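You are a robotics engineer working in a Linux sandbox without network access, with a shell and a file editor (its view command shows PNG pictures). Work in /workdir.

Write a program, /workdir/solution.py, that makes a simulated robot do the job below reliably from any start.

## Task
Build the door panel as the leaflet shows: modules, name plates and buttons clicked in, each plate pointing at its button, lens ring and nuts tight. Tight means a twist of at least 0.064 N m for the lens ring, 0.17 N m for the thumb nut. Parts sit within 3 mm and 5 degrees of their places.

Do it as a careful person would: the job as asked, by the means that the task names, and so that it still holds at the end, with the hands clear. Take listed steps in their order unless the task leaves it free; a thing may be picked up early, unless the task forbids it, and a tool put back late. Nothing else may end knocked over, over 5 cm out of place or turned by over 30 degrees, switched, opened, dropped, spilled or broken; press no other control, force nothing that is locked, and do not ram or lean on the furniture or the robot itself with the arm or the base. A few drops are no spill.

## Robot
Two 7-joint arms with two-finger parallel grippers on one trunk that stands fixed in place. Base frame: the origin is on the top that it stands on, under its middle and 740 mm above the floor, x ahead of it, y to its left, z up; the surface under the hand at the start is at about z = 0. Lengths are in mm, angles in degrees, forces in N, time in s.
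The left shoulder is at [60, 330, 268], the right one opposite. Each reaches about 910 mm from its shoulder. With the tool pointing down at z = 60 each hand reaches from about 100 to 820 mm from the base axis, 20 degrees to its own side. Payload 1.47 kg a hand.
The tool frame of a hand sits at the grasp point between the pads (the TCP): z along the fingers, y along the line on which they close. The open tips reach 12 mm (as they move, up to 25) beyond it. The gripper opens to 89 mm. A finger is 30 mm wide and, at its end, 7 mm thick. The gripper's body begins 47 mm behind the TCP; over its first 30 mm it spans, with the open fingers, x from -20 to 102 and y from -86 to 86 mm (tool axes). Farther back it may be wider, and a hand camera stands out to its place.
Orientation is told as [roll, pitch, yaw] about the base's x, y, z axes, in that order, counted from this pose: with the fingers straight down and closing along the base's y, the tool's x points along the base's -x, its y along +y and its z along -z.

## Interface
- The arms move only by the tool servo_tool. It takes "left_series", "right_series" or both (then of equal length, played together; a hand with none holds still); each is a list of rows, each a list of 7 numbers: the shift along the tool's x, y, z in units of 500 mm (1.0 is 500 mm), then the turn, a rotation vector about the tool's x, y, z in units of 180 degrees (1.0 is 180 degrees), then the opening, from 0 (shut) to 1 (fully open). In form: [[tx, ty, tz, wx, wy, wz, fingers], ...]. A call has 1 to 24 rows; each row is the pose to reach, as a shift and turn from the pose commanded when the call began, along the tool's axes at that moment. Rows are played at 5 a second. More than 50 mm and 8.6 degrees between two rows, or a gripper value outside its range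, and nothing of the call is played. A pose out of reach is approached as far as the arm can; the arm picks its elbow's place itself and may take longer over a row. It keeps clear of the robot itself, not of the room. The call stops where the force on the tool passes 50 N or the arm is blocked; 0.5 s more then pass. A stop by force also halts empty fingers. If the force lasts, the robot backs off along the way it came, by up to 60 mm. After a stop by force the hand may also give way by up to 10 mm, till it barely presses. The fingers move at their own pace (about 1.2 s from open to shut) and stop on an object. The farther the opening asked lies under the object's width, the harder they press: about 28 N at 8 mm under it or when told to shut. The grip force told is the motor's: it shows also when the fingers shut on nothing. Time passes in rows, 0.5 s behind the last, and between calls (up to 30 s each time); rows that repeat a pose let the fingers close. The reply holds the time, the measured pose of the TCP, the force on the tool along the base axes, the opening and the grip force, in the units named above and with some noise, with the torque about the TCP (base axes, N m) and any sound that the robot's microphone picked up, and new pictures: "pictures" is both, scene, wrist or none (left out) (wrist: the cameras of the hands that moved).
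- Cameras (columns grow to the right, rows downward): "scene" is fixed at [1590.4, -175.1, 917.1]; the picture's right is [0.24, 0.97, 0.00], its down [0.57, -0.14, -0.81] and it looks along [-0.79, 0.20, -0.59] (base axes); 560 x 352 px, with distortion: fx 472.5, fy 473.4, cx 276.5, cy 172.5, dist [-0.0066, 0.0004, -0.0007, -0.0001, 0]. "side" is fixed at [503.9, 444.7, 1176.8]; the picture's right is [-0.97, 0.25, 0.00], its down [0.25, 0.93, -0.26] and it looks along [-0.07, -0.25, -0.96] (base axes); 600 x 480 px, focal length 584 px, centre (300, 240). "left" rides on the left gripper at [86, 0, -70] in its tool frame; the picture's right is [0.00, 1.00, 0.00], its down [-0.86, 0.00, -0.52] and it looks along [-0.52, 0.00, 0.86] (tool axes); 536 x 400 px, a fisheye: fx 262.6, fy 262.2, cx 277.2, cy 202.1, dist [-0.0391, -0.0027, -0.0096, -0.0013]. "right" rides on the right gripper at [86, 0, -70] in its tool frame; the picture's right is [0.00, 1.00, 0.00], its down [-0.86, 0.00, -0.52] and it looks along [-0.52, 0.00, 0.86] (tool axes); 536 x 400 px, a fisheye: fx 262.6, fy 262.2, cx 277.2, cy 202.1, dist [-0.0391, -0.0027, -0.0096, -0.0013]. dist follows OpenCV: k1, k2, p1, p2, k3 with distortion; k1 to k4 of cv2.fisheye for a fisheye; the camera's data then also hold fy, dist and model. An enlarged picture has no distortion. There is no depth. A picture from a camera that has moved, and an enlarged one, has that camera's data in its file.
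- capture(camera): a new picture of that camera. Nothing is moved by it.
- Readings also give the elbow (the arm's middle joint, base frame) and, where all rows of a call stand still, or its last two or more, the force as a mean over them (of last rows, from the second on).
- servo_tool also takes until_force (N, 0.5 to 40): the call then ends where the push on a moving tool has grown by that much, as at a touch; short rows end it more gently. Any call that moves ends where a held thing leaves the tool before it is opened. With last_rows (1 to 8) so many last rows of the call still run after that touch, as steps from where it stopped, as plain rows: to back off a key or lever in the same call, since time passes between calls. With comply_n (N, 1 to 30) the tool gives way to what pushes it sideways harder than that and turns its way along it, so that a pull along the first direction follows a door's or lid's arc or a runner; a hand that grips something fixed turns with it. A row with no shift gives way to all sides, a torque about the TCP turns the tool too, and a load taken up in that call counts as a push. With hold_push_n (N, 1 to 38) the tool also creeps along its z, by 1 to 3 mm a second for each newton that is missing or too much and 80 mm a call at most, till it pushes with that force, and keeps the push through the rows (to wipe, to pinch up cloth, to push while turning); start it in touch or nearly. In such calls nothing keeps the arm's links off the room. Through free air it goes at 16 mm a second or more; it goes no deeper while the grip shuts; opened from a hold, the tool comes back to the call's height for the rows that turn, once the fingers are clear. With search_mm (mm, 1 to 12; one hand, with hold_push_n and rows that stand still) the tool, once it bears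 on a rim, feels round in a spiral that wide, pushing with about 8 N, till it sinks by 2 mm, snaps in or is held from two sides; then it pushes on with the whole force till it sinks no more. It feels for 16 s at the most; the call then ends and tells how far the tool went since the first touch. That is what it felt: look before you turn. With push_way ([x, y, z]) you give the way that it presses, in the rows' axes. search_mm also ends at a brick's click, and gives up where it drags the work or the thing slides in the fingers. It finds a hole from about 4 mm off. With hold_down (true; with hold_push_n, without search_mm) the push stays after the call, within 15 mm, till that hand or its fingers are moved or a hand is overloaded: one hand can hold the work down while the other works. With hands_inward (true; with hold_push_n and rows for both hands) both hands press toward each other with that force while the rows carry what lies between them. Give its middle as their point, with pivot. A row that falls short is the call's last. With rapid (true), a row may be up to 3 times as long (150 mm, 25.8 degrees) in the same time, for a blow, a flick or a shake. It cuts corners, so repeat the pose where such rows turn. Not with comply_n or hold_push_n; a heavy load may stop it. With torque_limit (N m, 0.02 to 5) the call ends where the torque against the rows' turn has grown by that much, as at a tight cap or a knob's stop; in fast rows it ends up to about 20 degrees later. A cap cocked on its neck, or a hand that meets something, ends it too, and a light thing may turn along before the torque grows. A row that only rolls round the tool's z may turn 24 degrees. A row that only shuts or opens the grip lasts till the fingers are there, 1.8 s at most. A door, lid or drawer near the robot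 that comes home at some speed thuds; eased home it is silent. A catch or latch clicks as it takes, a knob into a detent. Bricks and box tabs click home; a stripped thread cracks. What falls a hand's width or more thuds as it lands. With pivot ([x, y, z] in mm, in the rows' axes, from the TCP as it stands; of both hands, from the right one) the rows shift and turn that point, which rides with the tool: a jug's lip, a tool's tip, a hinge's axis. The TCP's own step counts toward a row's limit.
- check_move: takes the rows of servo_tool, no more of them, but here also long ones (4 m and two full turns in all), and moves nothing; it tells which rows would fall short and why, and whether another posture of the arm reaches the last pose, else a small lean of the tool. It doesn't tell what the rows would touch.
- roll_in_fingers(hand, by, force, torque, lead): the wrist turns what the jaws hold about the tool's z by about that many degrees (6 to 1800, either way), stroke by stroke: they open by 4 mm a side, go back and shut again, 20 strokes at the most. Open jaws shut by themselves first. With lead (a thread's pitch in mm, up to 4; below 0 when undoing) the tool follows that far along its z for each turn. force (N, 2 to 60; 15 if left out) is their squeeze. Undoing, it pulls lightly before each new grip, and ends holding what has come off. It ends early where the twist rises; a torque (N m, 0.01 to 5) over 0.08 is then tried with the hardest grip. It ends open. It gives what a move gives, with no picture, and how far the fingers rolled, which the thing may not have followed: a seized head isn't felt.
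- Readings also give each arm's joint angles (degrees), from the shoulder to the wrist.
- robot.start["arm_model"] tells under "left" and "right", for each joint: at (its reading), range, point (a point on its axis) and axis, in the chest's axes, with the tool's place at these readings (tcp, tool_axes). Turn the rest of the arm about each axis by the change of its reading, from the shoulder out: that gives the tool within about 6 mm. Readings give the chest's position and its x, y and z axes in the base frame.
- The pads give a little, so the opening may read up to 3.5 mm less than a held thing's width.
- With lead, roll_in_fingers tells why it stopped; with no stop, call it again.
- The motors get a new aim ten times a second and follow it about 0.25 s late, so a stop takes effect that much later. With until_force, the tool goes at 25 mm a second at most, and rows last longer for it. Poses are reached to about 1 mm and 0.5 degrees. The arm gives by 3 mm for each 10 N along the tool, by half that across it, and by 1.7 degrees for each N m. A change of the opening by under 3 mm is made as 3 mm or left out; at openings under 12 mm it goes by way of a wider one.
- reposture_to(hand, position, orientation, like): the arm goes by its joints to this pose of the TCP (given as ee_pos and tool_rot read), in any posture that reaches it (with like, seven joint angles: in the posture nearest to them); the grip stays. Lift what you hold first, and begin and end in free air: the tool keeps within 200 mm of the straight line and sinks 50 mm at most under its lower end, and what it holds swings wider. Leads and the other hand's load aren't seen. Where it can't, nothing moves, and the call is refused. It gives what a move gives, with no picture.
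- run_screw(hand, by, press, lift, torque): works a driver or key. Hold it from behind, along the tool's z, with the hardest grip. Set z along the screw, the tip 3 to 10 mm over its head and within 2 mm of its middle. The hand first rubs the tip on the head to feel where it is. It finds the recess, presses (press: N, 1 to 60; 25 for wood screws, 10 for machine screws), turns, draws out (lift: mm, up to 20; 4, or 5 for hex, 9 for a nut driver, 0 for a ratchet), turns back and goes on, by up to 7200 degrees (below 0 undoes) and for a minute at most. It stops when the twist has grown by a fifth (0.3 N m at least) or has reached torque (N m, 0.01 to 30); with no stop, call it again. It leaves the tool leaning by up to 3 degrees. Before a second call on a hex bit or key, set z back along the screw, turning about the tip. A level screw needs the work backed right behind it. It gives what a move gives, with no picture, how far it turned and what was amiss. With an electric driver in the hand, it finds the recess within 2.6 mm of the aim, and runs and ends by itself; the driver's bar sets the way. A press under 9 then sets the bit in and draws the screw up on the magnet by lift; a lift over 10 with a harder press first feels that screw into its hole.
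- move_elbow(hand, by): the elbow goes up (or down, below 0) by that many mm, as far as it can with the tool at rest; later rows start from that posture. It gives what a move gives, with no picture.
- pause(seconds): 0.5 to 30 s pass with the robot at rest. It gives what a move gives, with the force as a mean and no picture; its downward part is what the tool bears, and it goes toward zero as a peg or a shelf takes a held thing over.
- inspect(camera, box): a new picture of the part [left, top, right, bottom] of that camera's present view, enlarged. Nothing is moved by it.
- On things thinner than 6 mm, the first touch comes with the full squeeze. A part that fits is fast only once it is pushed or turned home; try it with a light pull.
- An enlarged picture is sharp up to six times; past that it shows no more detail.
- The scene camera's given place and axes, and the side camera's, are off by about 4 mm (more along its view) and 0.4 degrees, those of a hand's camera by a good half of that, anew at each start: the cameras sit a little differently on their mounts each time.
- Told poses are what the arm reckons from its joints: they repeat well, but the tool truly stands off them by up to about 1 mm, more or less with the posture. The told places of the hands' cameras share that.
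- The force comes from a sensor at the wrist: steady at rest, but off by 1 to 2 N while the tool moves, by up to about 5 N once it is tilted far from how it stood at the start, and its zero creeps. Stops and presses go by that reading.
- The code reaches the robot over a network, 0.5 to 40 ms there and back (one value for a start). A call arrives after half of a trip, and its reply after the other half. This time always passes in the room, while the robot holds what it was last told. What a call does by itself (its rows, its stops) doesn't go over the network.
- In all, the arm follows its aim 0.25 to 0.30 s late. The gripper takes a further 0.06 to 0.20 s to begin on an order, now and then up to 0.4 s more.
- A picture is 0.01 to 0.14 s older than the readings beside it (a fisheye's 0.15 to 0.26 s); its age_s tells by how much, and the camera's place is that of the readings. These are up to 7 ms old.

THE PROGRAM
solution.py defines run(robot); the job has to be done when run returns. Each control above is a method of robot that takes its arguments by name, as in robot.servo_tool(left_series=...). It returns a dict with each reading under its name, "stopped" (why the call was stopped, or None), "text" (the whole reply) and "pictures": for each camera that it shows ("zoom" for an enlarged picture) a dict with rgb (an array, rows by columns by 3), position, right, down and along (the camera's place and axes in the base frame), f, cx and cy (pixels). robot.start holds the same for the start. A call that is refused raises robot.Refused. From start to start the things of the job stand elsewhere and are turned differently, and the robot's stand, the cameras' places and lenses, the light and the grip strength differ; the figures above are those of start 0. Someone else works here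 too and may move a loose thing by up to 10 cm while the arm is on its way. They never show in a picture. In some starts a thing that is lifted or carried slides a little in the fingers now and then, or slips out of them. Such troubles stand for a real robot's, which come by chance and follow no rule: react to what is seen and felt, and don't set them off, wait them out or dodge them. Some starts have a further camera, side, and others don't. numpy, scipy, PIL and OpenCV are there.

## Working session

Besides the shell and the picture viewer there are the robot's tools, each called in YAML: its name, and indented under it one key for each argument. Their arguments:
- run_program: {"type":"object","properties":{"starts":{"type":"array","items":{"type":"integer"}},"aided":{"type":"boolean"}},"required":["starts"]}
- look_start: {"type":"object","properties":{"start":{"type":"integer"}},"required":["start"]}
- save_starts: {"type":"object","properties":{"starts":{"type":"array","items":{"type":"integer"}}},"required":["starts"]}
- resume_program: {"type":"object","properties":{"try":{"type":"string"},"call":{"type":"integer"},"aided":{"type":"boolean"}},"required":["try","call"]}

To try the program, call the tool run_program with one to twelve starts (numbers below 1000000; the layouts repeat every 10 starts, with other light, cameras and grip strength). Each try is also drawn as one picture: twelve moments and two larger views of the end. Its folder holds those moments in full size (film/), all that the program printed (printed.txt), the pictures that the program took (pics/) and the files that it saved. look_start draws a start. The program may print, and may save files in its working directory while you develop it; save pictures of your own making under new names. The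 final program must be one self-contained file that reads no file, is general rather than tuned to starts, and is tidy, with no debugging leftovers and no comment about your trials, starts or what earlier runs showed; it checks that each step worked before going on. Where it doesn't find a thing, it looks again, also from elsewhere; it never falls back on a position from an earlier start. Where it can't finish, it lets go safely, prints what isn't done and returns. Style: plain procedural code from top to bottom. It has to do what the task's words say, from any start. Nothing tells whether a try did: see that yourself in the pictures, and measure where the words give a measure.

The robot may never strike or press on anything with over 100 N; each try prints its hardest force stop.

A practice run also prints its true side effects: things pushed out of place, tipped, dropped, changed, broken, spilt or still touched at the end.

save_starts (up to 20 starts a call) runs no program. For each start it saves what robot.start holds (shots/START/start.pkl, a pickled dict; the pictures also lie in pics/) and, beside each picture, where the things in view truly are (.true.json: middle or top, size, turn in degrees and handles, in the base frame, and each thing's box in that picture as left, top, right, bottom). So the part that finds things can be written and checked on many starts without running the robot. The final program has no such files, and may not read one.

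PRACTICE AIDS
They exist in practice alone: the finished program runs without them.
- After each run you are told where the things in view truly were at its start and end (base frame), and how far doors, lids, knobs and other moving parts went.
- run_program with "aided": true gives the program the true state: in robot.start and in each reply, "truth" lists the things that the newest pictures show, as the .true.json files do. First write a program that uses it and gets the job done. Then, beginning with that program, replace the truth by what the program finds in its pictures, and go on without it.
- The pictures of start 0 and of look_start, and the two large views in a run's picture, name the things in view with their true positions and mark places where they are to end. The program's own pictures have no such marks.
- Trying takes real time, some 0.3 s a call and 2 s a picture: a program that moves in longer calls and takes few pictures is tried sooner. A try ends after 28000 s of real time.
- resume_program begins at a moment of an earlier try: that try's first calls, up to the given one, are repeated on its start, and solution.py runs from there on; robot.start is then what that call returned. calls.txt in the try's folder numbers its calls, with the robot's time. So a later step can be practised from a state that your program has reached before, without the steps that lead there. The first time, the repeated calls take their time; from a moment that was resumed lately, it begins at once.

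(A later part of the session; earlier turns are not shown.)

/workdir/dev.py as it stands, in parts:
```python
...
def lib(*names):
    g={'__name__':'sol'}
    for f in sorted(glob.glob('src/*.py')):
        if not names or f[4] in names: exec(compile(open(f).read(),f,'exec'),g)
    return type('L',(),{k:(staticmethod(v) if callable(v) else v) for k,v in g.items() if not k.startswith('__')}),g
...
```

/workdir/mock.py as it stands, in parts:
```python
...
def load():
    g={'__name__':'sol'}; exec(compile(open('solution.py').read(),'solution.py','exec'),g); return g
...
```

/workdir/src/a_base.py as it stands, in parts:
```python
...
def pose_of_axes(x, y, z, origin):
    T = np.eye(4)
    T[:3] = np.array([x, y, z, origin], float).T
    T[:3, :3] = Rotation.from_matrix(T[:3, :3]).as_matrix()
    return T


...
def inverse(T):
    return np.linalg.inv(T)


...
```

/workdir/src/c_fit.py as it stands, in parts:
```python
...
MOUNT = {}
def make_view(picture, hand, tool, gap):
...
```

run_program:
  starts: [30,31,32,33,34,35,36,37,38,39]

```text
start 30: the program crashed; ended at 58 s after 65 calls; force stops 0; side effects: none; picture: runs/017_start30/film.png
truly, at the start (base frame, mm): side rail middle [494.0, 70.0, 23.0], turned 135.0 degrees; end block middle [174.0, 449.0, 10.0], turned -173.0 degrees; side rail middle [603.0, 110.0, 20.0], turned 147.0 degrees; end block middle [403.0, 329.0, 10.0], turned -125.0 degrees; camera module middle [550.0, -263.0, 24.0], turned -177.0 degrees; speaker module middle [724.0, -294.0, 19.0], turned 144.0 degrees; reader module middle [625.0, -130.0, 23.0], turned 138.0 degrees; lens ring middle [718.0, -204.0, 14.0], turned 111.0 degrees; white name plate middle [146.0, 178.0, 16.0], turned 90.0 degrees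; call button middle [300.0, 153.0, 16.0], turned 153.0 degrees; yellow name plate middle [237.0, 131.0, 16.0], turned 135.0 degrees; call button middle [244.0, 186.0, 16.0], turned 96.0 degrees; green name plate middle [85.0, 6.0, 8.0], turned 23.0 degrees; call button middle [167.0, 259.0, 16.0], turned -46.0 degrees; thumb nut middle [211.0, 317.0, 16.0], turned -88.0 degrees; thumb nut middle [236.0, 356.0, 16.0], turned 149.0 degrees
truly, at the end (base frame, mm): side rail middle [494.0, 70.0, 23.0], turned 135.0 degrees; end block middle [174.0, 449.0, 10.0], turned -173.0 degrees; side rail middle [603.0, 110.0, 20.0], turned 147.0 degrees; end block middle [403.0, 329.0, 10.0], turned -125.0 degrees; camera module middle [550.0, -263.0, 24.0], turned -177.0 degrees; speaker module middle [724.0, -294.0, 19.0], turned 144.0 degrees; reader module middle [625.0, -130.0, 23.0], turned 138.0 degrees; lens ring middle [718.0, -204.0, 14.0], turned 111.0 degrees; white name plate middle [146.0, 178.0, 16.0], turned 90.0 degrees; call button middle [300.0, 153.0, 16.0], turned 153.0 degrees; yellow name plate middle [237.0, 131.0, 16.0], turned 135.0 degrees; call button middle [244.0, 186.0, 16.0], turned 96.0 degrees; green name plate middle [85.0, 6.0, 8.0], turned 23.0 degrees; call button middle [167.0, 259.0, 16.0], turned -46.0 degrees; thumb nut middle [211.0, 317.0, 16.0], turned -88.0 degrees; thumb nut middle [236.0, 356.0, 16.0], turned 149.0 degrees
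parked t=6.7 real=9 p=[220.8, 674.1, 379.8] rpy=[-0.2, 0.1, -115.1] F=[0.3, 0.0, 0.4] T=[0.01, 0.05, 0.0] gap=88.7 q=[-62.3, -18.3, -2.0, 110.6, -0.8, 87.6, 0.7] 
parked t=10.1 real=13 p=[436.3, -277.5, 400.1] rpy=[-0.3, -0.1, -171.9] F=[0.2, 0.2, 0.0] T=[-0.04, 0.04, 0.01] gap=88.7 q=[6.8, -17.2, 0.8, 106.2, 0.5, 91.1, -0.6] 
surveyed 16 t=50.9 real=73 p=[437.1, -276.6, 399.7] rpy=[-0.2, -0.2, -172.1] F=[-0.4, -0.1, 0.3] T=[0.02, -0.06, 0.0] gap=88.7 q=[26.2, -17.7, -14.6, 106.0, -4.2, 91.3, 4.3] 
[4.2572e+02 1.5000e-01 8.0000e+00] yaw 136.42 tilt 0.01 0.26755318
Traceback (most recent call last):
  File "solution.py", line 932, in run
    if go(h, gaze(h, p + apply(spin(f), (100, 0, 400)), p, f)) is None: photo(h, [p], 120)
       ~~^^^^^^^^^^^^^^^^^^^^^^^^^^^^^^^^^^^^^^^^^^^^^^^^^^^^^
  File "solution.py", line 739, in go
    raise Trouble(f"the {hand} hand finds no free way")
<run_path>.Trouble: the left hand finds no free way

start 31: the program crashed; ended at 57 s after 65 calls; force stops 0; side effects: none; picture: runs/017_start31/film.png
truly, at the start (base frame, mm): side rail middle [494.0, 70.0, 23.0], turned 135.0 degrees; end block middle [410.0, 304.0, 16.0], turned 123.0 degrees; side rail middle [610.0, 71.0, 23.0], turned -26.0 degrees; end block middle [291.0, 303.0, 18.0], turned 135.0 degrees; camera module middle [580.0, -191.0, 26.0], turned 135.0 degrees; speaker module middle [500.0, -300.0, 15.0], turned 2.0 degrees; reader module middle [641.0, -120.0, 23.0], turned -149.0 degrees; lens ring middle [701.0, -214.0, 14.0], turned -59.0 degrees; white name plate middle [65.0, 210.0, 9.0], turned 65.0 degrees; call button middle [290.0, 167.0, 16.0], turned 42.0 degrees; yellow name plate middle [237.0, 131.0, 16.0], turned 135.0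 degrees; call button middle [243.0, 257.0, 16.0], turned -54.0 degrees; green name plate middle [194.0, 173.0, 16.0], turned 135.0 degrees; call button middle [151.0, 269.0, 16.0], turned -112.0 degrees; thumb nut middle [228.0, 313.0, 16.0], turned -117.0 degrees; thumb nut middle [258.0, 415.0, 11.0], turned -141.0 degrees
truly, at the end (base frame, mm): side rail middle [494.0, 70.0, 23.0], turned 135.0 degrees; end block middle [410.0, 304.0, 16.0], turned 123.0 degrees; side rail middle [610.0, 71.0, 23.0], turned -26.0 degrees; end block middle [291.0, 303.0, 18.0], turned 135.0 degrees; camera module middle [580.0, -191.0, 26.0], turned 135.0 degrees; speaker module middle [500.0, -300.0, 15.0], turned 2.0 degrees; reader module middle [641.0, -120.0, 23.0], turned -149.0 degrees; lens ring middle [701.0, -214.0, 14.0], turned -59.0 degrees; white name plate middle [65.0, 210.0, 9.0], turned 65.0 degrees; call button middle [290.0, 167.0, 16.0], turned 42.0 degrees; yellow name plate middle [237.0, 131.0, 16.0], turned 135.0 degrees; call button middle [243.0, 257.0, 16.0], turned -54.0 degrees; green name plate middle [194.0, 173.0, 16.0], turned 135.0 degrees; call button middle [151.0, 269.0, 16.0], turned -112.0 degrees; thumb nut middle [228.0, 313.0, 16.0], turned -117.0 degrees; thumb nut middle [258.0, 415.0, 11.0], turned -141.0 degrees
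parked t=6.5 real=8 p=[220.7, 674.1, 379.3] rpy=[-0.2, -0.1, -114.9] F=[0.1, 0.0, 0.0] T=[0.01, 0.0, 0.0] gap=89.0 q=[-64.4, -18.1, -0.3, 110.4, -0.3, 87.7, 0.4] 
parked t=10.0 real=13 p=[436.6, -277.2, 399.8] rpy=[0.1, -0.1, -172.1] F=[-0.1, 0.1, -0.1] T=[-0.02, -0.01, 0.0] gap=89.0 q=[7.9, -17.2, 0.1, 106.2, -0.1, 91.1, 0.1] 
surveyed 16 t=50.0 real=70 p=[436.8, -277.2, 400.1] rpy=[0.0, 0.0, -172.1] F=[0.1, 0.2, -0.4] T=[-0.05, 0.0, -0.01] gap=89.0 q=[27.0, -18.0, -15.1, 106.2, -4.6, 91.2, 4.6] 
[ 4.262e+02 -2.200e-01  8.000e+00] yaw 134.24 tilt 0.00 0.23297872
Traceback (most recent call last):
  File "solution.py", line 932, in run
    if go(h, gaze(h, p + apply(spin(f), (100, 0, 400)), p, f)) is None: photo(h, [p], 120)
       ~~^^^^^^^^^^^^^^^^^^^^^^^^^^^^^^^^^^^^^^^^^^^^^^^^^^^^^
  File "solution.py", line 739, in go
    raise Trouble(f"the {hand} hand finds no free way")
<run_path>.Trouble: the left hand finds no free way

start 32: the program crashed; ended at 57 s after 65 calls; force stops 0; side effects: none; picture: runs/017_start32/film.png
truly, at the start (base frame, mm): side rail middle [494.0, 70.0, 23.0], turned 135.0 degrees; end block middle [477.0, 153.0, 18.0], turned -142.0 degrees; side rail middle [649.0, 69.0, 15.0], turned -40.0 degrees; end block middle [291.0, 303.0, 18.0], turned 135.0 degrees; camera module middle [578.0, -223.0, 26.0], turned -39.0 degrees; speaker module middle [608.0, -330.0, 20.0], turned 145.0 degrees; reader module middle [697.0, -91.0, 23.0], turned -168.0 degrees; lens ring middle [693.0, -198.0, 14.0], turned 25.0 degrees; white name plate middle [105.0, 186.0, 13.0], turned 90.0 degrees; call button middle [283.0, 177.0, 16.0], turned 135.0 degrees; yellow name plate middle [237.0, 131.0, 16.0], turned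 135.0 degrees; call button middle [240.0, 219.0, 16.0], turned 135.0 degrees; green name plate middle [194.0, 173.0, 16.0], turned 135.0 degrees; call button middle [163.0, 258.0, 16.0], turned 59.0 degrees; thumb nut middle [201.0, 324.0, 16.0], turned 128.0 degrees; thumb nut middle [391.0, 310.0, 9.0], turned -63.0 degrees
truly, at the end (base frame, mm): side rail middle [494.0, 70.0, 23.0], turned 135.0 degrees; end block middle [477.0, 153.0, 18.0], turned -142.0 degrees; side rail middle [649.0, 69.0, 15.0], turned -40.0 degrees; end block middle [291.0, 303.0, 18.0], turned 135.0 degrees; camera module middle [578.0, -223.0, 26.0], turned -39.0 degrees; speaker module middle [608.0, -330.0, 20.0], turned 145.0 degrees; reader module middle [697.0, -91.0, 23.0], turned -168.0 degrees; lens ring middle [693.0, -198.0, 14.0], turned 25.0 degrees; white name plate middle [105.0, 186.0, 13.0], turned 90.0 degrees; call button middle [283.0, 177.0, 16.0], turned 135.0 degrees; yellow name plate middle [237.0, 131.0, 16.0], turned 135.0 degrees; call button middle [240.0, 219.0, 16.0], turned 135.0 degrees; green name plate middle [194.0, 173.0, 16.0], turned 135.0 degrees; call button middle [163.0, 258.0, 16.0], turned 59.0 degrees; thumb nut middle [201.0, 324.0, 16.0], turned 128.0 degrees; thumb nut middle [391.0, 310.0, 9.0], turned -63.0 degrees
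parked t=6.3 real=8 p=[221.0, 674.6, 379.8] rpy=[0.2, 0.1, -115.0] F=[0.0, 0.0, 0.3] T=[0.0, -0.02, -0.01] gap=88.9 q=[-64.6, -18.2, -0.4, 110.5, 0.1, 87.5, 0.1] 
parked t=9.8 real=12 p=[436.7, -277.4, 400.1] rpy=[0.1, -0.1, -172.0] F=[0.2, 0.2, 0.4] T=[-0.03, 0.02, 0.0] gap=88.9 q=[6.7, -17.2, 1.0, 106.1, 0.2, 91.2, -0.3] 
surveyed 16 t=49.8 real=70 p=[437.4, -276.3, 400.0] rpy=[0.3, -0.2, -171.8] F=[-0.1, 0.1, -0.2] T=[-0.02, -0.02, 0.0] gap=88.9 q=[26.0, -17.6, -14.1, 105.9, -4.5, 91.4, 4.2] 
[421.85   3.59   8.01] yaw 134.98 tilt 0.01 0.2986702
Traceback (most recent call last):
  File "solution.py", line 932, in run
    if go(h, gaze(h, p + apply(spin(f), (100, 0, 400)), p, f)) is None: photo(h, [p], 120)
       ~~^^^^^^^^^^^^^^^^^^^^^^^^^^^^^^^^^^^^^^^^^^^^^^^^^^^^^
  File "solution.py", line 739, in go
    raise Trouble(f"the {hand} hand finds no free way")
<run_path>.Trouble: the left hand finds no free way

start 33: the program crashed; ended at 58 s after 65 calls; force stops 0; side effects: none; picture: runs/017_start33/film.png
truly, at the start (base frame, mm): side rail middle [582.0, 101.0, 15.0], turned 139.0 degrees; end block middle [246.0, 413.0, 10.0], turned 46.0 degrees; side rail middle [482.0, 53.0, 23.0], turned 107.0 degrees; end block middle [412.0, 227.0, 16.0], turned 124.0 degrees; camera module middle [552.0, -286.0, 26.0], turned 154.0 degrees; speaker module middle [592.0, -369.0, 21.0], turned -137.0 degrees; reader module middle [645.0, -102.0, 23.0], turned -176.0 degrees; lens ring middle [671.0, -196.0, 14.0], turned -54.0 degrees; white name plate middle [52.0, 157.0, 9.0], turned 146.0 degrees; call button middle [272.0, 146.0, 16.0], turned -51.0 degrees; yellow name plate middle [202.0, 95.0, 16.0], turned 135.0 degrees;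 call button middle [206.0, 156.0, 16.0], turned -38.0 degrees; green name plate middle [159.0, 138.0, 16.0], turned 135.0 degrees; call button middle [160.0, 191.0, 16.0], turned -155.0 degrees; thumb nut middle [216.0, 255.0, 16.0], turned 10.0 degrees; thumb nut middle [199.0, 354.0, 9.0], turned -68.0 degrees
truly, at the end (base frame, mm): side rail middle [582.0, 101.0, 15.0], turned 139.0 degrees; end block middle [246.0, 413.0, 10.0], turned 46.0 degrees; side rail middle [482.0, 53.0, 23.0], turned 107.0 degrees; end block middle [412.0, 227.0, 16.0], turned 124.0 degrees; camera module middle [552.0, -286.0, 26.0], turned 154.0 degrees; speaker module middle [592.0, -369.0, 21.0], turned -137.0 degrees; reader module middle [645.0, -102.0, 23.0], turned -176.0 degrees; lens ring middle [671.0, -196.0, 14.0], turned -54.0 degrees; white name plate middle [52.0, 157.0, 9.0], turned 146.0 degrees; call button middle [272.0, 146.0, 16.0], turned -51.0 degrees; yellow name plate middle [202.0, 95.0, 16.0], turned 135.0 degrees; call button middle [206.0, 156.0, 16.0], turned -38.0 degrees; green name plate middle [159.0, 138.0, 16.0], turned 135.0 degrees; call button middle [160.0, 191.0, 16.0], turned -155.0 degrees; thumb nut middle [216.0, 255.0, 16.0], turned 10.0 degrees; thumb nut middle [199.0, 354.0, 9.0], turned -68.0 degrees
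parked t=6.8 real=6 p=[220.3, 674.6, 379.7] rpy=[0.2, 0.1, -115.0] F=[0.0, -0.1, 0.2] T=[0.02, 0.01, 0.0] gap=88.9 q=[-65.0, -18.2, -0.2, 110.5, 0.1, 87.6, -0.2] 
parked t=10.3 real=9 p=[436.7, -276.8, 400.2] rpy=[-0.1, 0.2, -171.9] F=[0.2, 0.0, -0.1] T=[0.01, 0.03, -0.01] gap=88.9 q=[8.0, -17.4, 0.0, 106.4, 0.1, 90.8, -0.1] 
surveyed 16 t=50.8 real=54 p=[437.1, -277.2, 400.5] rpy=[0.1, 0.1, -172.2] F=[-0.3, -0.1, 0.2] T=[0.03, -0.04, -0.01] gap=88.9 q=[26.7, -18.0, -14.8, 106.2, -4.7, 91.1, 4.6] 
[385.9  -40.36   7.99] yaw 134.59 tilt 0.00 0.28776595
Traceback (most recent call last):
  File "solution.py", line 932, in run
    if go(h, gaze(h, p + apply(spin(f), (100, 0, 400)), p, f)) is None: photo(h, [p], 120)
       ~~^^^^^^^^^^^^^^^^^^^^^^^^^^^^^^^^^^^^^^^^^^^^^^^^^^^^^
  File "solution.py", line 739, in go
    raise Trouble(f"the {hand} hand finds no free way")
<run_path>.Trouble: the left hand finds no free way

start 34: the program crashed; ended at 59 s after 63 calls; force stops 0; side effects: none; picture: runs/017_start34/film.png
truly, at the start (base frame, mm): side rail middle [494.0, 0.0, 23.0], turned 135.0 degrees; end block middle [416.0, 234.0, 10.0], turned 46.0 degrees; side rail middle [611.0, 17.0, 21.0], turned 127.0 degrees; end block middle [307.0, 275.0, 18.0], turned -82.0 degrees; camera module middle [578.0, -311.0, 26.0], turned -149.0 degrees; speaker module middle [484.0, -431.0, 15.0], turned -71.0 degrees; reader module middle [647.0, -148.0, 23.0], turned -81.0 degrees; lens ring middle [708.0, -224.0, 14.0], turned -55.0 degrees; white name plate middle [67.0, 72.0, 8.0], turned -141.0 degrees; call button middle [294.0, 132.0, 16.0], turned 146.0 degrees; yellow name plate middle [237.0, 60.0, 16.0], turned 135.0 degrees;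 call button middle [252.0, 153.0, 16.0], turned -149.0 degrees; green name plate middle [194.0, 103.0, 16.0], turned 135.0 degrees; call button middle [166.0, 200.0, 16.0], turned 14.0 degrees; thumb nut middle [210.0, 264.0, 16.0], turned -96.0 degrees; thumb nut middle [182.0, 314.0, 8.0], turned -31.0 degrees
truly, at the end (base frame, mm): side rail middle [494.0, 0.0, 23.0], turned 135.0 degrees; end block middle [416.0, 234.0, 10.0], turned 46.0 degrees; side rail middle [611.0, 17.0, 21.0], turned 127.0 degrees; end block middle [307.0, 275.0, 18.0], turned -82.0 degrees; camera module middle [578.0, -311.0, 26.0], turned -149.0 degrees; speaker module middle [484.0, -431.0, 15.0], turned -71.0 degrees; reader module middle [647.0, -148.0, 23.0], turned -81.0 degrees; lens ring middle [708.0, -224.0, 14.0], turned -55.0 degrees; white name plate middle [67.0, 72.0, 8.0], turned -141.0 degrees; call button middle [294.0, 132.0, 16.0], turned 146.0 degrees; yellow name plate middle [237.0, 60.0, 16.0], turned 135.0 degrees; call button middle [252.0, 153.0, 16.0], turned -149.0 degrees; green name plate middle [194.0, 103.0, 16.0], turned 135.0 degrees; call button middle [166.0, 200.0, 16.0], turned 14.0 degrees; thumb nut middle [210.0, 264.0, 16.0], turned -96.0 degrees; thumb nut middle [182.0, 314.0, 8.0], turned -31.0 degrees
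parked t=6.6 real=6 p=[220.3, 674.2, 380.1] rpy=[0.0, 0.0, -115.0] F=[0.0, 0.2, -0.2] T=[-0.04, 0.0, 0.0] gap=88.8 q=[-64.6, -18.2, -0.3, 110.4, -0.1, 87.8, 0.1] 
parked t=10.1 real=9 p=[436.5, -277.1, 400.1] rpy=[-0.2, 0.1, -172.1] F=[-0.1, -0.1, 0.2] T=[0.02, -0.01, 0.0] gap=88.8 q=[6.7, -17.4, 1.0, 106.4, 0.5, 90.9, -0.3] 
surveyed 16 t=51.2 real=59 p=[437.1, -276.9, 399.9] rpy=[-0.3, -0.1, -171.6] F=[-0.6, 0.0, 0.0] T=[0.0, -0.08, 0.0] gap=88.8 q=[26.4, -17.8, -14.7, 106.1, -4.2, 91.2, 3.8] 
[422.26 -69.36   8.03] yaw 135.57 tilt 0.01 0.33749998
Traceback (most recent call last):
  File "solution.py", line 932, in run
    if go(h, gaze(h, p + apply(spin(f), (100, 0, 400)), p, f)) is None: photo(h, [p], 120)
       ~~^^^^^^^^^^^^^^^^^^^^^^^^^^^^^^^^^^^^^^^^^^^^^^^^^^^^^
  File "solution.py", line 739, in go
    raise Trouble(f"the {hand} hand finds no free way")
<run_path>.Trouble: the left hand finds no free way

start 35: the program crashed; ended at 59 s after 65 calls; force stops 0; side effects: none; picture: runs/017_start35/film.png
truly, at the start (base frame, mm): side rail middle [421.0, 149.0, 23.0], turned -54.0 degrees; end block middle [441.0, 266.0, 16.0], turned 133.0 degrees; side rail middle [541.0, 124.0, 23.0], turned -40.0 degrees; end block middle [212.0, 454.0, 10.0], turned 86.0 degrees; camera module middle [531.0, -320.0, 18.0], turned 139.0 degrees; speaker module middle [684.0, -264.0, 23.0], turned -127.0 degrees; reader module middle [662.0, -113.0, 23.0], turned 132.0 degrees; lens ring middle [728.0, -177.0, 14.0], turned 135.0 degrees; white name plate middle [126.0, 209.0, 16.0], turned 32.0 degrees; call button middle [285.0, 230.0, 16.0], turned -9.0 degrees; yellow name plate middle [237.0, 131.0, 16.0], turned 135.0 degrees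; call button middle [240.0, 219.0, 16.0], turned 135.0 degrees; green name plate middle [165.0, 185.0, 16.0], turned -68.0 degrees; call button middle [223.0, 266.0, 16.0], turned 148.0 degrees; thumb nut middle [223.0, 329.0, 16.0], turned 135.0 degrees; thumb nut middle [308.0, 420.0, 8.0], turned -113.0 degrees
truly, at the end (base frame, mm): side rail middle [421.0, 149.0, 23.0], turned -54.0 degrees; end block middle [441.0, 266.0, 16.0], turned 133.0 degrees; side rail middle [541.0, 124.0, 23.0], turned -40.0 degrees; end block middle [212.0, 454.0, 10.0], turned 86.0 degrees; camera module middle [531.0, -320.0, 18.0], turned 139.0 degrees; speaker module middle [684.0, -264.0, 23.0], turned -127.0 degrees; reader module middle [662.0, -113.0, 23.0], turned 132.0 degrees; lens ring middle [728.0, -177.0, 14.0], turned 135.0 degrees; white name plate middle [126.0, 209.0, 16.0], turned 32.0 degrees; call button middle [285.0, 230.0, 16.0], turned -9.0 degrees; yellow name plate middle [237.0, 131.0, 16.0], turned 135.0 degrees; call button middle [240.0, 219.0, 16.0], turned 135.0 degrees; green name plate middle [165.0, 185.0, 16.0], turned -68.0 degrees; call button middle [223.0, 266.0, 16.0], turned 148.0 degrees; thumb nut middle [223.0, 329.0, 16.0], turned 135.0 degrees; thumb nut middle [308.0, 420.0, 8.0], turned -113.0 degrees
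parked t=6.7 real=9 p=[220.3, 674.3, 379.8] rpy=[0.1, -0.1, -115.0] F=[0.5, -0.2, -0.1] T=[0.03, 0.07, 0.01] gap=88.9 q=[-63.5, -18.1, -1.3, 110.3, -0.3, 87.9, 0.3] 
parked t=10.0 real=12 p=[436.1, -277.8, 399.7] rpy=[-0.1, 0.1, -171.9] F=[0.0, 0.2, -0.2] T=[-0.03, 0.01, 0.0] gap=88.9 q=[8.7, -17.5, -0.7, 106.5, -0.1, 90.8, 0.0] 
surveyed 16 t=51.6 real=82 p=[436.3, -277.3, 401.2] rpy=[0.1, 0.1, -172.1] F=[0.0, 0.2, 0.0] T=[-0.03, -0.01, 0.01] gap=88.9 q=[26.6, -18.1, -14.7, 106.1, -4.6, 91.3, 4.6] 
[426.44   1.29   8.01] yaw 136.66 tilt 0.01 0.21515957
Traceback (most recent call last):
  File "solution.py", line 932, in run
    if go(h, gaze(h, p + apply(spin(f), (100, 0, 400)), p, f)) is None: photo(h, [p], 120)
       ~~^^^^^^^^^^^^^^^^^^^^^^^^^^^^^^^^^^^^^^^^^^^^^^^^^^^^^
  File "solution.py", line 739, in go
    raise Trouble(f"the {hand} hand finds no free way")
<run_path>.Trouble: the left hand finds no free way

start 36: the program crashed; ended at 57 s after 63 calls; force stops 0; side effects: none; picture: runs/017_start36/film.png
truly, at the start (base frame, mm): side rail middle [333.0, 146.0, 23.0], turned 138.0 degrees; end block middle [350.0, 321.0, 10.0], turned -137.0 degrees; side rail middle [641.0, -44.0, 23.0], turned -76.0 degrees; end block middle [500.0, 155.0, 13.0], turned -146.0 degrees; camera module middle [458.0, -393.0, 18.0], turned -147.0 degrees; speaker module middle [791.0, -363.0, 15.0], turned -176.0 degrees; reader module middle [640.0, -227.0, 23.0], turned 91.0 degrees; lens ring middle [728.0, -247.0, 14.0], turned 135.0 degrees; white name plate middle [139.0, 145.0, 16.0], turned -43.0 degrees; call button middle [283.0, 106.0, 16.0], turned 135.0 degrees; yellow name plate middle [237.0, 60.0, 16.0], turned 135.0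 degrees; call button middle [240.0, 149.0, 16.0], turned 135.0 degrees; green name plate middle [182.0, 93.0, 16.0], turned -103.0 degrees; call button middle [180.0, 208.0, 16.0], turned -148.0 degrees; thumb nut middle [223.0, 258.0, 16.0], turned 135.0 degrees; thumb nut middle [196.0, 317.0, 8.0], turned 117.0 degrees
truly, at the end (base frame, mm): side rail middle [333.0, 146.0, 23.0], turned 138.0 degrees; end block middle [350.0, 321.0, 10.0], turned -137.0 degrees; side rail middle [641.0, -44.0, 23.0], turned -76.0 degrees; end block middle [500.0, 155.0, 13.0], turned -146.0 degrees; camera module middle [458.0, -393.0, 18.0], turned -147.0 degrees; speaker module middle [791.0, -363.0, 15.0], turned -176.0 degrees; reader module middle [640.0, -227.0, 23.0], turned 91.0 degrees; lens ring middle [728.0, -247.0, 14.0], turned 135.0 degrees; white name plate middle [139.0, 145.0, 16.0], turned -43.0 degrees; call button middle [283.0, 106.0, 16.0], turned 135.0 degrees; yellow name plate middle [237.0, 60.0, 16.0], turned 135.0 degrees; call button middle [240.0, 149.0, 16.0], turned 135.0 degrees; green name plate middle [182.0, 93.0, 16.0], turned -103.0 degrees; call button middle [180.0, 208.0, 16.0], turned -148.0 degrees; thumb nut middle [223.0, 258.0, 16.0], turned 135.0 degrees; thumb nut middle [196.0, 317.0, 8.0], turned 117.0 degrees
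parked t=7.0 real=7 p=[220.5, 674.6, 379.8] rpy=[0.1, -0.1, -115.1] F=[0.1, 0.1, 0.5] T=[-0.01, 0.02, 0.0] gap=88.8 q=[-63.7, -18.0, -1.2, 110.3, -0.2, 87.8, 0.1] 
parked t=10.4 real=11 p=[436.4, -276.8, 400.0] rpy=[-0.2, 0.0, -172.1] F=[0.0, 0.1, 0.1] T=[0.0, -0.01, 0.0] gap=88.8 q=[8.5, -17.4, -0.5, 106.3, 0.1, 91.0, 0.1] 
surveyed 16 t=50.1 real=77 p=[436.5, -276.7, 400.0] rpy=[0.3, -0.1, -171.7] F=[0.1, 0.1, 0.1] T=[-0.01, 0.02, 0.03] gap=88.8 q=[26.1, -17.9, -14.2, 106.1, -4.6, 91.3, 4.2] 
[421.77 -70.37   8.04] yaw 135.06 tilt 0.01 0.32748225
Traceback (most recent call last):
  File "solution.py", line 932, in run
    if go(h, gaze(h, p + apply(spin(f), (100, 0, 400)), p, f)) is None: photo(h, [p], 120)
       ~~^^^^^^^^^^^^^^^^^^^^^^^^^^^^^^^^^^^^^^^^^^^^^^^^^^^^^
  File "solution.py", line 739, in go
    raise Trouble(f"the {hand} hand finds no free way")
<run_path>.Trouble: the left hand finds no free way

start 37: the program crashed; ended at 58 s after 65 calls; force stops 0; side effects: none; picture: runs/017_start37/film.png
truly, at the start (base frame, mm): side rail middle [494.0, 70.0, 23.0], turned 135.0 degrees; end block middle [444.0, 246.0, 18.0], turned -61.0 degrees; side rail middle [572.0, 110.0, 23.0], turned 112.0 degrees; end block middle [291.0, 303.0, 18.0], turned 135.0 degrees; camera module middle [580.0, -191.0, 26.0], turned 135.0 degrees; speaker module middle [635.0, -242.0, 23.0], turned -100.0 degrees; reader module middle [753.0, -88.0, 23.0], turned 122.0 degrees; lens ring middle [690.0, -161.0, 14.0], turned 45.0 degrees; white name plate middle [69.0, 124.0, 8.0], turned 36.0 degrees; call button middle [271.0, 182.0, 16.0], turned -165.0 degrees; yellow name plate middle [293.0, 141.0, 16.0], turned -70.0 degrees; call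 button middle [240.0, 219.0, 16.0], turned 135.0 degrees; green name plate middle [182.0, 182.0, 16.0], turned 63.0 degrees; call button middle [203.0, 291.0, 16.0], turned -154.0 degrees; thumb nut middle [221.0, 344.0, 16.0], turned 45.0 degrees; thumb nut middle [243.0, 382.0, 16.0], turned -15.0 degrees
truly, at the end (base frame, mm): side rail middle [494.0, 70.0, 23.0], turned 135.0 degrees; end block middle [444.0, 246.0, 18.0], turned -61.0 degrees; side rail middle [572.0, 110.0, 23.0], turned 112.0 degrees; end block middle [291.0, 303.0, 18.0], turned 135.0 degrees; camera module middle [580.0, -191.0, 26.0], turned 135.0 degrees; speaker module middle [635.0, -242.0, 23.0], turned -100.0 degrees; reader module middle [753.0, -88.0, 23.0], turned 122.0 degrees; lens ring middle [690.0, -161.0, 14.0], turned 45.0 degrees; white name plate middle [69.0, 124.0, 8.0], turned 36.0 degrees; call button middle [271.0, 182.0, 16.0], turned -165.0 degrees; yellow name plate middle [293.0, 141.0, 16.0], turned -70.0 degrees; call button middle [240.0, 219.0, 16.0], turned 135.0 degrees; green name plate middle [182.0, 182.0, 16.0], turned 63.0 degrees; call button middle [203.0, 291.0, 16.0], turned -154.0 degrees; thumb nut middle [221.0, 344.0, 16.0], turned 45.0 degrees; thumb nut middle [243.0, 382.0, 16.0], turned -15.0 degrees
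parked t=6.5 real=6 p=[220.8, 674.2, 379.4] rpy=[0.3, -0.1, -115.0] F=[-0.1, -0.4, -0.3] T=[0.07, -0.02, 0.0] gap=88.8 q=[-63.1, -18.1, -1.7, 110.4, -0.2, 87.8, 0.3] 
parked t=10.0 real=10 p=[436.1, -277.5, 399.9] rpy=[0.0, 0.0, -172.1] F=[0.6, -0.1, 0.2] T=[0.02, 0.09, 0.0] gap=88.8 q=[8.4, -17.4, -0.3, 106.4, -0.1, 91.0, 0.2] 
surveyed 16 t=50.4 real=76 p=[436.2, -277.5, 399.6] rpy=[0.2, -0.1, -171.9] F=[0.1, -0.1, 0.5] T=[0.01, 0.02, 0.0] gap=88.8 q=[26.0, -18.0, -14.2, 106.4, -4.6, 91.2, 4.3] 
[425.68  -2.8    7.99] yaw 134.90 tilt 0.01 0.30549645
Traceback (most recent call last):
  File "solution.py", line 932, in run
    if go(h, gaze(h, p + apply(spin(f), (100, 0, 400)), p, f)) is None: photo(h, [p], 120)
       ~~^^^^^^^^^^^^^^^^^^^^^^^^^^^^^^^^^^^^^^^^^^^^^^^^^^^^^
  File "solution.py", line 739, in go
    raise Trouble(f"the {hand} hand finds no free way")
<run_path>.Trouble: the left hand finds no free way

start 38: the program crashed; ended at 59 s after 65 calls; force stops 0; side effects: none; picture: runs/017_start38/film.png
truly, at the start (base frame, mm): side rail middle [733.0, -108.0, 23.0], turned 134.0 degrees; end block middle [398.0, 270.0, 18.0], turned 36.0 degrees; side rail middle [804.0, -55.0, 7.0], turned -45.0 degrees; end block middle [25.0, 134.0, 10.0], turned 43.0 degrees; camera module middle [588.0, -265.0, 26.0], turned -108.0 degrees; speaker module middle [654.0, -258.0, 23.0], turned 137.0 degrees; reader module middle [661.0, -109.0, 23.0], turned 135.0 degrees; lens ring middle [711.0, -164.0, 14.0], turned 44.0 degrees; white name plate middle [106.0, 48.0, 8.0], turned -45.0 degrees; call button middle [280.0, 199.0, 16.0], turned 14.0 degrees; yellow name plate middle [237.0, 131.0, 16.0], turned 135.0 degrees;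 call button middle [240.0, 219.0, 16.0], turned 135.0 degrees; green name plate middle [194.0, 173.0, 16.0], turned 135.0 degrees; call button middle [167.0, 280.0, 16.0], turned -35.0 degrees; thumb nut middle [212.0, 332.0, 16.0], turned -137.0 degrees; thumb nut middle [245.0, 421.0, 8.0], turned -88.0 degrees
truly, at the end (base frame, mm): side rail middle [733.0, -108.0, 23.0], turned 134.0 degrees; end block middle [398.0, 270.0, 18.0], turned 36.0 degrees; side rail middle [804.0, -55.0, 7.0], turned -45.0 degrees; end block middle [25.0, 134.0, 10.0], turned 43.0 degrees; camera module middle [588.0, -265.0, 26.0], turned -108.0 degrees; speaker module middle [654.0, -258.0, 23.0], turned 137.0 degrees; reader module middle [661.0, -109.0, 23.0], turned 135.0 degrees; lens ring middle [711.0, -164.0, 14.0], turned 44.0 degrees; white name plate middle [106.0, 48.0, 8.0], turned -45.0 degrees; call button middle [280.0, 199.0, 16.0], turned 14.0 degrees; yellow name plate middle [237.0, 131.0, 16.0], turned 135.0 degrees; call button middle [240.0, 219.0, 16.0], turned 135.0 degrees; green name plate middle [194.0, 173.0, 16.0], turned 135.0 degrees; call button middle [167.0, 280.0, 16.0], turned -35.0 degrees; thumb nut middle [212.0, 332.0, 16.0], turned -137.0 degrees; thumb nut middle [245.0, 421.0, 8.0], turned -88.0 degrees
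parked t=6.5 real=6 p=[219.8, 674.8, 379.5] rpy=[0.2, 0.0, -115.0] F=[0.5, -0.2, 0.2] T=[0.03, 0.07, 0.0] gap=88.7 q=[-64.2, -18.2, -0.8, 110.5, -0.1, 87.7, 0.0] 
parked t=10.1 real=10 p=[436.5, -277.0, 400.1] rpy=[0.1, 0.2, -172.0] F=[-0.1, 0.6, 0.1] T=[-0.09, -0.02, 0.0] gap=88.7 q=[6.9, -17.4, 1.0, 106.5, 0.1, 90.8, -0.2] 
surveyed 16 t=50.9 real=81 p=[436.5, -276.3, 399.4] rpy=[-0.3, 0.1, -171.8] F=[-0.1, 0.5, 0.0] T=[-0.08, -0.02, -0.01] gap=88.7 q=[26.6, -18.1, -14.9, 106.5, -4.3, 90.9, 4.2] 
[427.34  -1.24   8.  ] yaw 134.95 tilt 0.00 0.18794325
Traceback (most recent call last):
  File "solution.py", line 932, in run
    if go(h, gaze(h, p + apply(spin(f), (100, 0, 400)), p, f)) is None: photo(h, [p], 120)
       ~~^^^^^^^^^^^^^^^^^^^^^^^^^^^^^^^^^^^^^^^^^^^^^^^^^^^^^
  File "solution.py", line 739, in go
    raise Trouble(f"the {hand} hand finds no free way")
<run_path>.Trouble: the left hand finds no free way

start 39: the program crashed; ended at 61 s after 63 calls; force stops 0; side effects: none; picture: runs/017_start39/film.png
truly, at the start (base frame, mm): side rail middle [494.0, -1.0, 23.0], turned 135.0 degrees; end block middle [403.0, 152.0, 18.0], turned -58.0 degrees; side rail middle [634.0, 16.0, 20.0], turned -60.0 degrees; end block middle [375.0, 252.0, 17.0], turned 167.0 degrees; camera module middle [601.0, -272.0, 26.0], turned -95.0 degrees; speaker module middle [685.0, -437.0, 15.0], turned -50.0 degrees; reader module middle [749.0, -152.0, 23.0], turned -77.0 degrees; lens ring middle [716.0, -257.0, 14.0], turned 22.0 degrees; white name plate middle [102.0, 193.0, 12.0], turned 77.0 degrees; call button middle [285.0, 127.0, 16.0], turned -154.0 degrees; yellow name plate middle [237.0, 60.0, 16.0], turned 135.0 degrees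; call button middle [220.0, 161.0, 16.0], turned -171.0 degrees; green name plate middle [103.0, -15.0, 8.0], turned -16.0 degrees; call button middle [193.0, 221.0, 16.0], turned -114.0 degrees; thumb nut middle [223.0, 258.0, 16.0], turned 135.0 degrees; thumb nut middle [207.0, 390.0, 8.0], turned 118.0 degrees
truly, at the end (base frame, mm): side rail middle [494.0, -1.0, 23.0], turned 135.0 degrees; end block middle [403.0, 152.0, 18.0], turned -58.0 degrees; side rail middle [634.0, 16.0, 20.0], turned -60.0 degrees; end block middle [375.0, 252.0, 17.0], turned 167.0 degrees; camera module middle [601.0, -272.0, 26.0], turned -95.0 degrees; speaker module middle [685.0, -437.0, 15.0], turned -50.0 degrees; reader module middle [749.0, -152.0, 23.0], turned -77.0 degrees; lens ring middle [716.0, -257.0, 14.0], turned 22.0 degrees; white name plate middle [102.0, 193.0, 12.0], turned 77.0 degrees; call button middle [285.0, 127.0, 16.0], turned -154.0 degrees; yellow name plate middle [237.0, 60.0, 16.0], turned 135.0 degrees; call button middle [220.0, 161.0, 16.0], turned -171.0 degrees; green name plate middle [103.0, -15.0, 8.0], turned -16.0 degrees; call button middle [193.0, 221.0, 16.0], turned -114.0 degrees; thumb nut middle [223.0, 258.0, 16.0], turned 135.0 degrees; thumb nut middle [207.0, 390.0, 8.0], turned 118.0 degrees
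parked t=7.2 real=8 p=[220.1, 674.3, 379.6] rpy=[0.0, 0.2, -114.9] F=[0.0, -0.1, 0.0] T=[0.02, 0.0, 0.0] gap=88.8 q=[-64.3, -18.3, -0.6, 110.7, -0.2, 87.5, 0.2] 
parked t=10.9 real=12 p=[436.1, -277.2, 399.7] rpy=[0.0, 0.0, -172.2] F=[0.1, 0.2, -0.1] T=[-0.03, 0.02, 0.0] gap=88.8 q=[5.7, -17.4, 1.8, 106.4, 0.6, 90.9, -0.3] 
surveyed 16 t=52.7 real=82 p=[436.9, -276.2, 399.4] rpy=[-0.1, -0.2, -171.7] F=[-0.6, 0.3, -0.1] T=[-0.04, -0.09, -0.01] gap=88.8 q=[26.7, -17.7, -14.9, 106.0, -4.3, 91.3, 4.2] 
[424.53 -67.88   7.99] yaw 135.07 tilt 0.00 0.27056736
Traceback (most recent call last):
  File "solution.py", line 932, in run
    if go(h, gaze(h, p + apply(spin(f), (100, 0, 400)), p, f)) is None: photo(h, [p], 120)
       ~~^^^^^^^^^^^^^^^^^^^^^^^^^^^^^^^^^^^^^^^^^^^^^^^^^^^^^
  File "solution.py", line 739, in go
    raise Trouble(f"the {hand} hand finds no free way")
<run_path>.Trouble: the left hand finds no free way
```

```bash
cd /workdir && ls runs/017_start31 runs/017_start31/pics | head -60; tail -22 runs/017_start31/calls.txt | cut -c1-260; cat runs/017_start31/pics/$(ls runs/017_start31/pics | grep json | tail -1); cat mock.py
```

```text
runs/017_start31:
calls.txt
film
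film.png
pics
printed.txt
solution.py

runs/017_start31/pics:
000_left.json
000_left.png
000_right.json
000_right.png
000_scene.json
000_scene.png
000_side.json
000_side.png
009_zoom.json
009_zoom.png
012_zoom.json
012_zoom.png
017_zoom.json
017_zoom.png
020_zoom.json
020_zoom.png
023_zoom.json
023_zoom.png
028_zoom.json
028_zoom.png
031_zoom.json
031_zoom.png
034_zoom.json
034_zoom.png
041_zoom.json
041_zoom.png
045_zoom.json
045_zoom.png
048_zoom.json
048_zoom.png
052_zoom.json
052_zoom.png
055_zoom.json
055_zoom.png
058_zoom.json
058_zoom.png
062_zoom.json
062_zoom.png
065_zoom.json
065_zoom.png
44 41.2 s servo_tool
45 41.2 s inspect
46 41.2 s check_move
47 43.0 s servo_tool
48 43.0 s inspect
49 43.0 s check_move
50 44.6 s servo_tool
51 44.6 s inspect
52 44.6 s check_move
53 46.4 s servo_tool
54 46.4 s inspect
55 46.4 s check_move
56 48.0 s servo_tool
57 48.0 s inspect
58 48.0 s check_move
59 50.0 s servo_tool
60 57.3 s reposture_to
61 57.3 s check_move
62 57.3 s check_move
63 57.4 s check_move
64 57.4 s check_move
65 57.4 s check_move
{"position": [349.3, -153.5, 469.8], "right": [0.5196, -0.8544, -0.0007], "down": [-0.7633, -0.4645, 0.4489], "along": [-0.3839, -0.2327, -0.8936], "f": 373.7, "cx": 268.4, "cy": 453.9, "age_s": 0.251}import pickle,numpy as np
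class Mock:
    class Refused(Exception): pass
    def __init__(s,g,start):
        s.g=g; s.start=pickle.load(open(f'shots/{start}/start.pkl','rb')); s.q={h:np.array([s.start[h+'_joint angles']]) for h in('left','right')}
        s.gap={h:88.8 for h in s.q}; s.t=0; s.calls=0; s.width={h:0 for h in s.q}; s.minease=99
    def T(s,h): return s.g['forward'](h,s.q[h])[2][0]
    def reply(s,text='',stopped=None,**k):
        g=s.g; r=dict(time=round(s.t,1),text=text,stopped=stopped,pictures={}); s.calls+=1
        for h in s.q:
            T=s.T(h); r[h+'_ee_pos']=T[:3,3].round(1).tolist(); r[h+'_tool_rot']=g['Rotation'].from_matrix((T@g['DOWN'])[:3,:3]).as_euler('xyz',degrees=True).round(1).tolist()
            r[h+'_joint angles']=s.q[h][0].round(1).tolist(); r[h+'_finger_gap']=s.gap[h]; r[h+'_wrist_force']=[0,0,0]; r[h+'_ft_torque']=[0,0,0]; r[h+'_grasp_force']=0
        r.update(k); return r
    def servo_tool(s,left_series=None,right_series=None,**o):
        g=s.g
        for h,rows in(('left',left_series),('right',right_series)):
            if not rows: continue
            assert 1<=len(rows)<=24,len(rows)
            T0=s.T(h); last=np.eye(4)
            for r in np.array(rows):
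                D=g['pose'](r[:3]*500,r[3:6]*180); E=g['inverse'](last)@D; last=D; w=g['turn_of'](E)
                assert np.linalg.norm(E[:3,3])<=50 and (np.linalg.norm(w)<=8.6 or (np.linalg.norm(w[:2])<.5 and abs(w[2])<=24.01)),(E,w)
                s.q[h],m=g['solve'](h,(T0@D)[None],s.q[h],np.ones(7),6); s.gap[h]=max(r[6]*88.8,s.width[h]); s.t+=.2
                e=g['arm_ease'](h,s.q[h],m)[0]
                if e<-8: print('   MOCK ease',h,round(e),s.q[h].round())
        s.t+=.5
        return s.reply()
    def check_move(s,**k): return s.reply('every row is in reach')
    def move_elbow(s,**k): return s.reply()
    def pause(s,**k): return s.reply()
    def reposture_to(s,hand,position,orientation,like): s.q[hand]=np.array([like]); s.t+=2; return s.reply()
    def inspect(s,camera,box):
        assert 0<=box[0]<box[2]<=536 and 0<=box[1]<box[3]<=400,box
        L=s.start['pictures'][camera]; f=L['f']; a=(np.array(box,float).reshape(2,2)-(L['cx'],L['cy']))/f; a=np.tan(a); F=536/(a[1]-a[0]).mean()
        return s.reply(pictures={'zoom':dict(rgb=np.zeros((536,536,3),np.uint8),f=F,cx=-a[0,0]*F,cy=-a[0,1]*F)})
def load():
    g={'__name__':'sol'}; exec(compile(open('solution.py').read(),'solution.py','exec'),g); return g
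if __name__=='__main__':
    import sys
    g=load(); m=Mock(g,int(sys.argv[1])); g['run'](m); print(m.t,m.calls)
```

```bash
cd /workdir
cat >> dev.py <<'E'
def pic_views(L,g,start,run='017'):
    import json
    d=glob.glob(f'runs/{run}_start{start}')[0]; V=[]
    S=pickle.load(open(f'shots/{start%10}/start.pkl','rb'))
    class R: pass
    R.start=S; g['begin'](R)
    for k,f in enumerate(sorted(glob.glob(d+'/pics/*_zoom.json'))[:16]):
        p=json.load(open(f)); p['rgb']=cv2.imread(f[:-4]+'png')[:,:,::-1].copy(); h='left' if k<8 else 'right'
        E=L.pose_of_axes(*(p[k] for k in('right','down','along','position')))
        V.append(L.make_view(p,h,E@L.inverse(L.MOUNT[h]),88.8))
    return V
def layout(start):
    import json
    return json.load(open('layouts.json'))[start%10]
E
cat mont.py; cat > t10.py <<'E'
import sys
from dev import *
L,g=lib()
s=int(sys.argv[1]); V=pic_views(L,g,s)
print(V[0]['rgb'].shape,[round(v['grain'],2) for v in V])
ims=[cv2.resize(v['rgb'][:,:,::-1],(400,400)) for v in V]
cv2.imwrite('v/m.png',np.vstack([np.hstack(ims[i:i+4]) for i in range(0,16,4)]))
E
python3 t10.py 31; python3 -c "
import json;print(json.load(open('layouts.json'))[1])"
```

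```text
import sys, cv2, numpy as np
def mont(files, out, cols, scale=1.0, labels=None):
    ims=[cv2.imread(f) if isinstance(f,str) else f for f in files]
    ims=[cv2.resize(i,None,fx=scale,fy=scale,interpolation=cv2.INTER_CUBIC if scale>1 else cv2.INTER_AREA) if i is not None else np.zeros((10,10,3),np.uint8) for i in ims]
    h=max(i.shape[0] for i in ims); w=max(i.shape[1] for i in ims)
    rows=(len(ims)+cols-1)//cols
    M=np.zeros((rows*h,cols*w,3),np.uint8)
    for k,i in enumerate(ims):
        r,c=divmod(k,cols); M[r*h:r*h+i.shape[0],c*w:c*w+i.shape[1]]=i
        if labels: cv2.putText(M,str(labels[k]),(c*w+4,r*h+16),0,0.5,(0,255,255),1)
    cv2.imwrite(out,M)
if __name__=='__main__':
    mont(sys.argv[4:],sys.argv[1],int(sys.argv[2]),float(sys.argv[3]))
(536, 536, 3) [np.float32(0.87), np.float32(0.57), np.float32(0.61), np.float32(0.57), np.float32(0.42), np.float32(0.4), np.float32(0.41), np.float32(0.4), np.float32(0.73), np.float32(0.85), np.float32(0.74), np.float32(0.73), np.float32(0.63), np.float32(0.6), np.float32(0.65), np.float32(0.69)]
[{'name': 'side rail', 'centre': [494.0, 70.0, 23.0], 'size': [254.0, 14.0, 30.0], 'yaw': 135.0, 'tilt': 0, 'foot_top_z': [8.0, 38.0]}, {'name': 'end block', 'centre': [410.0, 304.0, 16.0], 'size': [41.0, 84.0, 20.0], 'yaw': 123.0, 'tilt': 7, 'foot_top_z': [0.0, 31.0]}, {'name': 'side rail', 'centre': [610.0, 71.0, 23.0], 'size': [254.0, 14.0, 30.0], 'yaw': -26.0, 'tilt': 0, 'foot_top_z': [8.0, 38.0]}, {'name': 'end block', 'centre': [291.0, 303.0, 18.0], 'size': [41.0, 84.0, 20.0], 'yaw': 135.0, 'tilt': 0, 'foot_top_z': [8.0, 28.0]}, {'name': 'camera module', 'centre': [580.0, -191.0, 26.0], 'size': [52.0, 54.0, 36.0], 'yaw': 135.0, 'tilt': 0, 'foot_top_z': [8.0, 44.0]}, {'name': 'speaker module', 'centre': [500.0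, -300.0, 15.0], 'size': [44.0, 54.0, 30.0], 'yaw': 2.0, 'tilt': 0, 'foot_top_z': [0.0, 30.0]}, {'name': 'reader module', 'centre': [641.0, -120.0, 23.0], 'size': [36.0, 54.0, 30.0], 'yaw': -149.0, 'tilt': 0, 'foot_top_z': [8.0, 38.0]}, {'name': 'lens ring', 'centre': [701.0, -214.0, 14.0], 'size': [29.0, 29.0, 11.0], 'yaw': -59.0, 'tilt': 0, 'foot_top_z': [8.0, 19.0]}, {'name': 'white name plate', 'centre': [65.0, 210.0, 9.0], 'size': [18.0, 30.0, 15.0], 'yaw': 65.0, 'tilt': 90, 'foot_top_z': [0.0, 18.0]}, {'name': 'call button', 'centre': [290.0, 167.0, 16.0], 'size': [16.0, 16.0, 16.0], 'yaw': 42.0, 'tilt': 0, 'foot_top_z': [8.0, 24.0]}, {'name': 'yellow name plate', 'centre': [237.0, 131.0, 16.0], 'size': [18.0, 30.0, 15.0], 'yaw': 135.0, 'tilt': 0, 'foot_top_z': [8.0, 23.0]}, {'name': 'call button', 'centre': [243.0, 257.0, 16.0], 'size': [16.0, 16.0, 16.0], 'yaw': -54.0, 'tilt': 0, 'foot_top_z': [8.0, 24.0]}, {'name': 'green name plate', 'centre': [194.0, 173.0, 16.0], 'size': [18.0, 30.0, 15.0], 'yaw': 135.0, 'tilt': 0, 'foot_top_z': [8.0, 23.0]}, {'name': 'call button', 'centre': [151.0, 269.0, 16.0], 'size': [16.0, 16.0, 16.0], 'yaw': -112.0, 'tilt': 0, 'foot_top_z': [8.0, 24.0]}, {'name': 'thumb nut', 'centre': [228.0, 313.0, 16.0], 'size': [23.0, 23.0, 16.0], 'yaw': -117.0, 'tilt': 0, 'foot_top_z': [8.0, 24.0]}, {'name': 'thumb nut', 'centre': [258.0, 415.0, 11.0], 'size': [23.0, 23.0, 16.0], 'yaw': -141.0, 'tilt': 84, 'foot_top_z': [-5.0, 27.0]}]
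```

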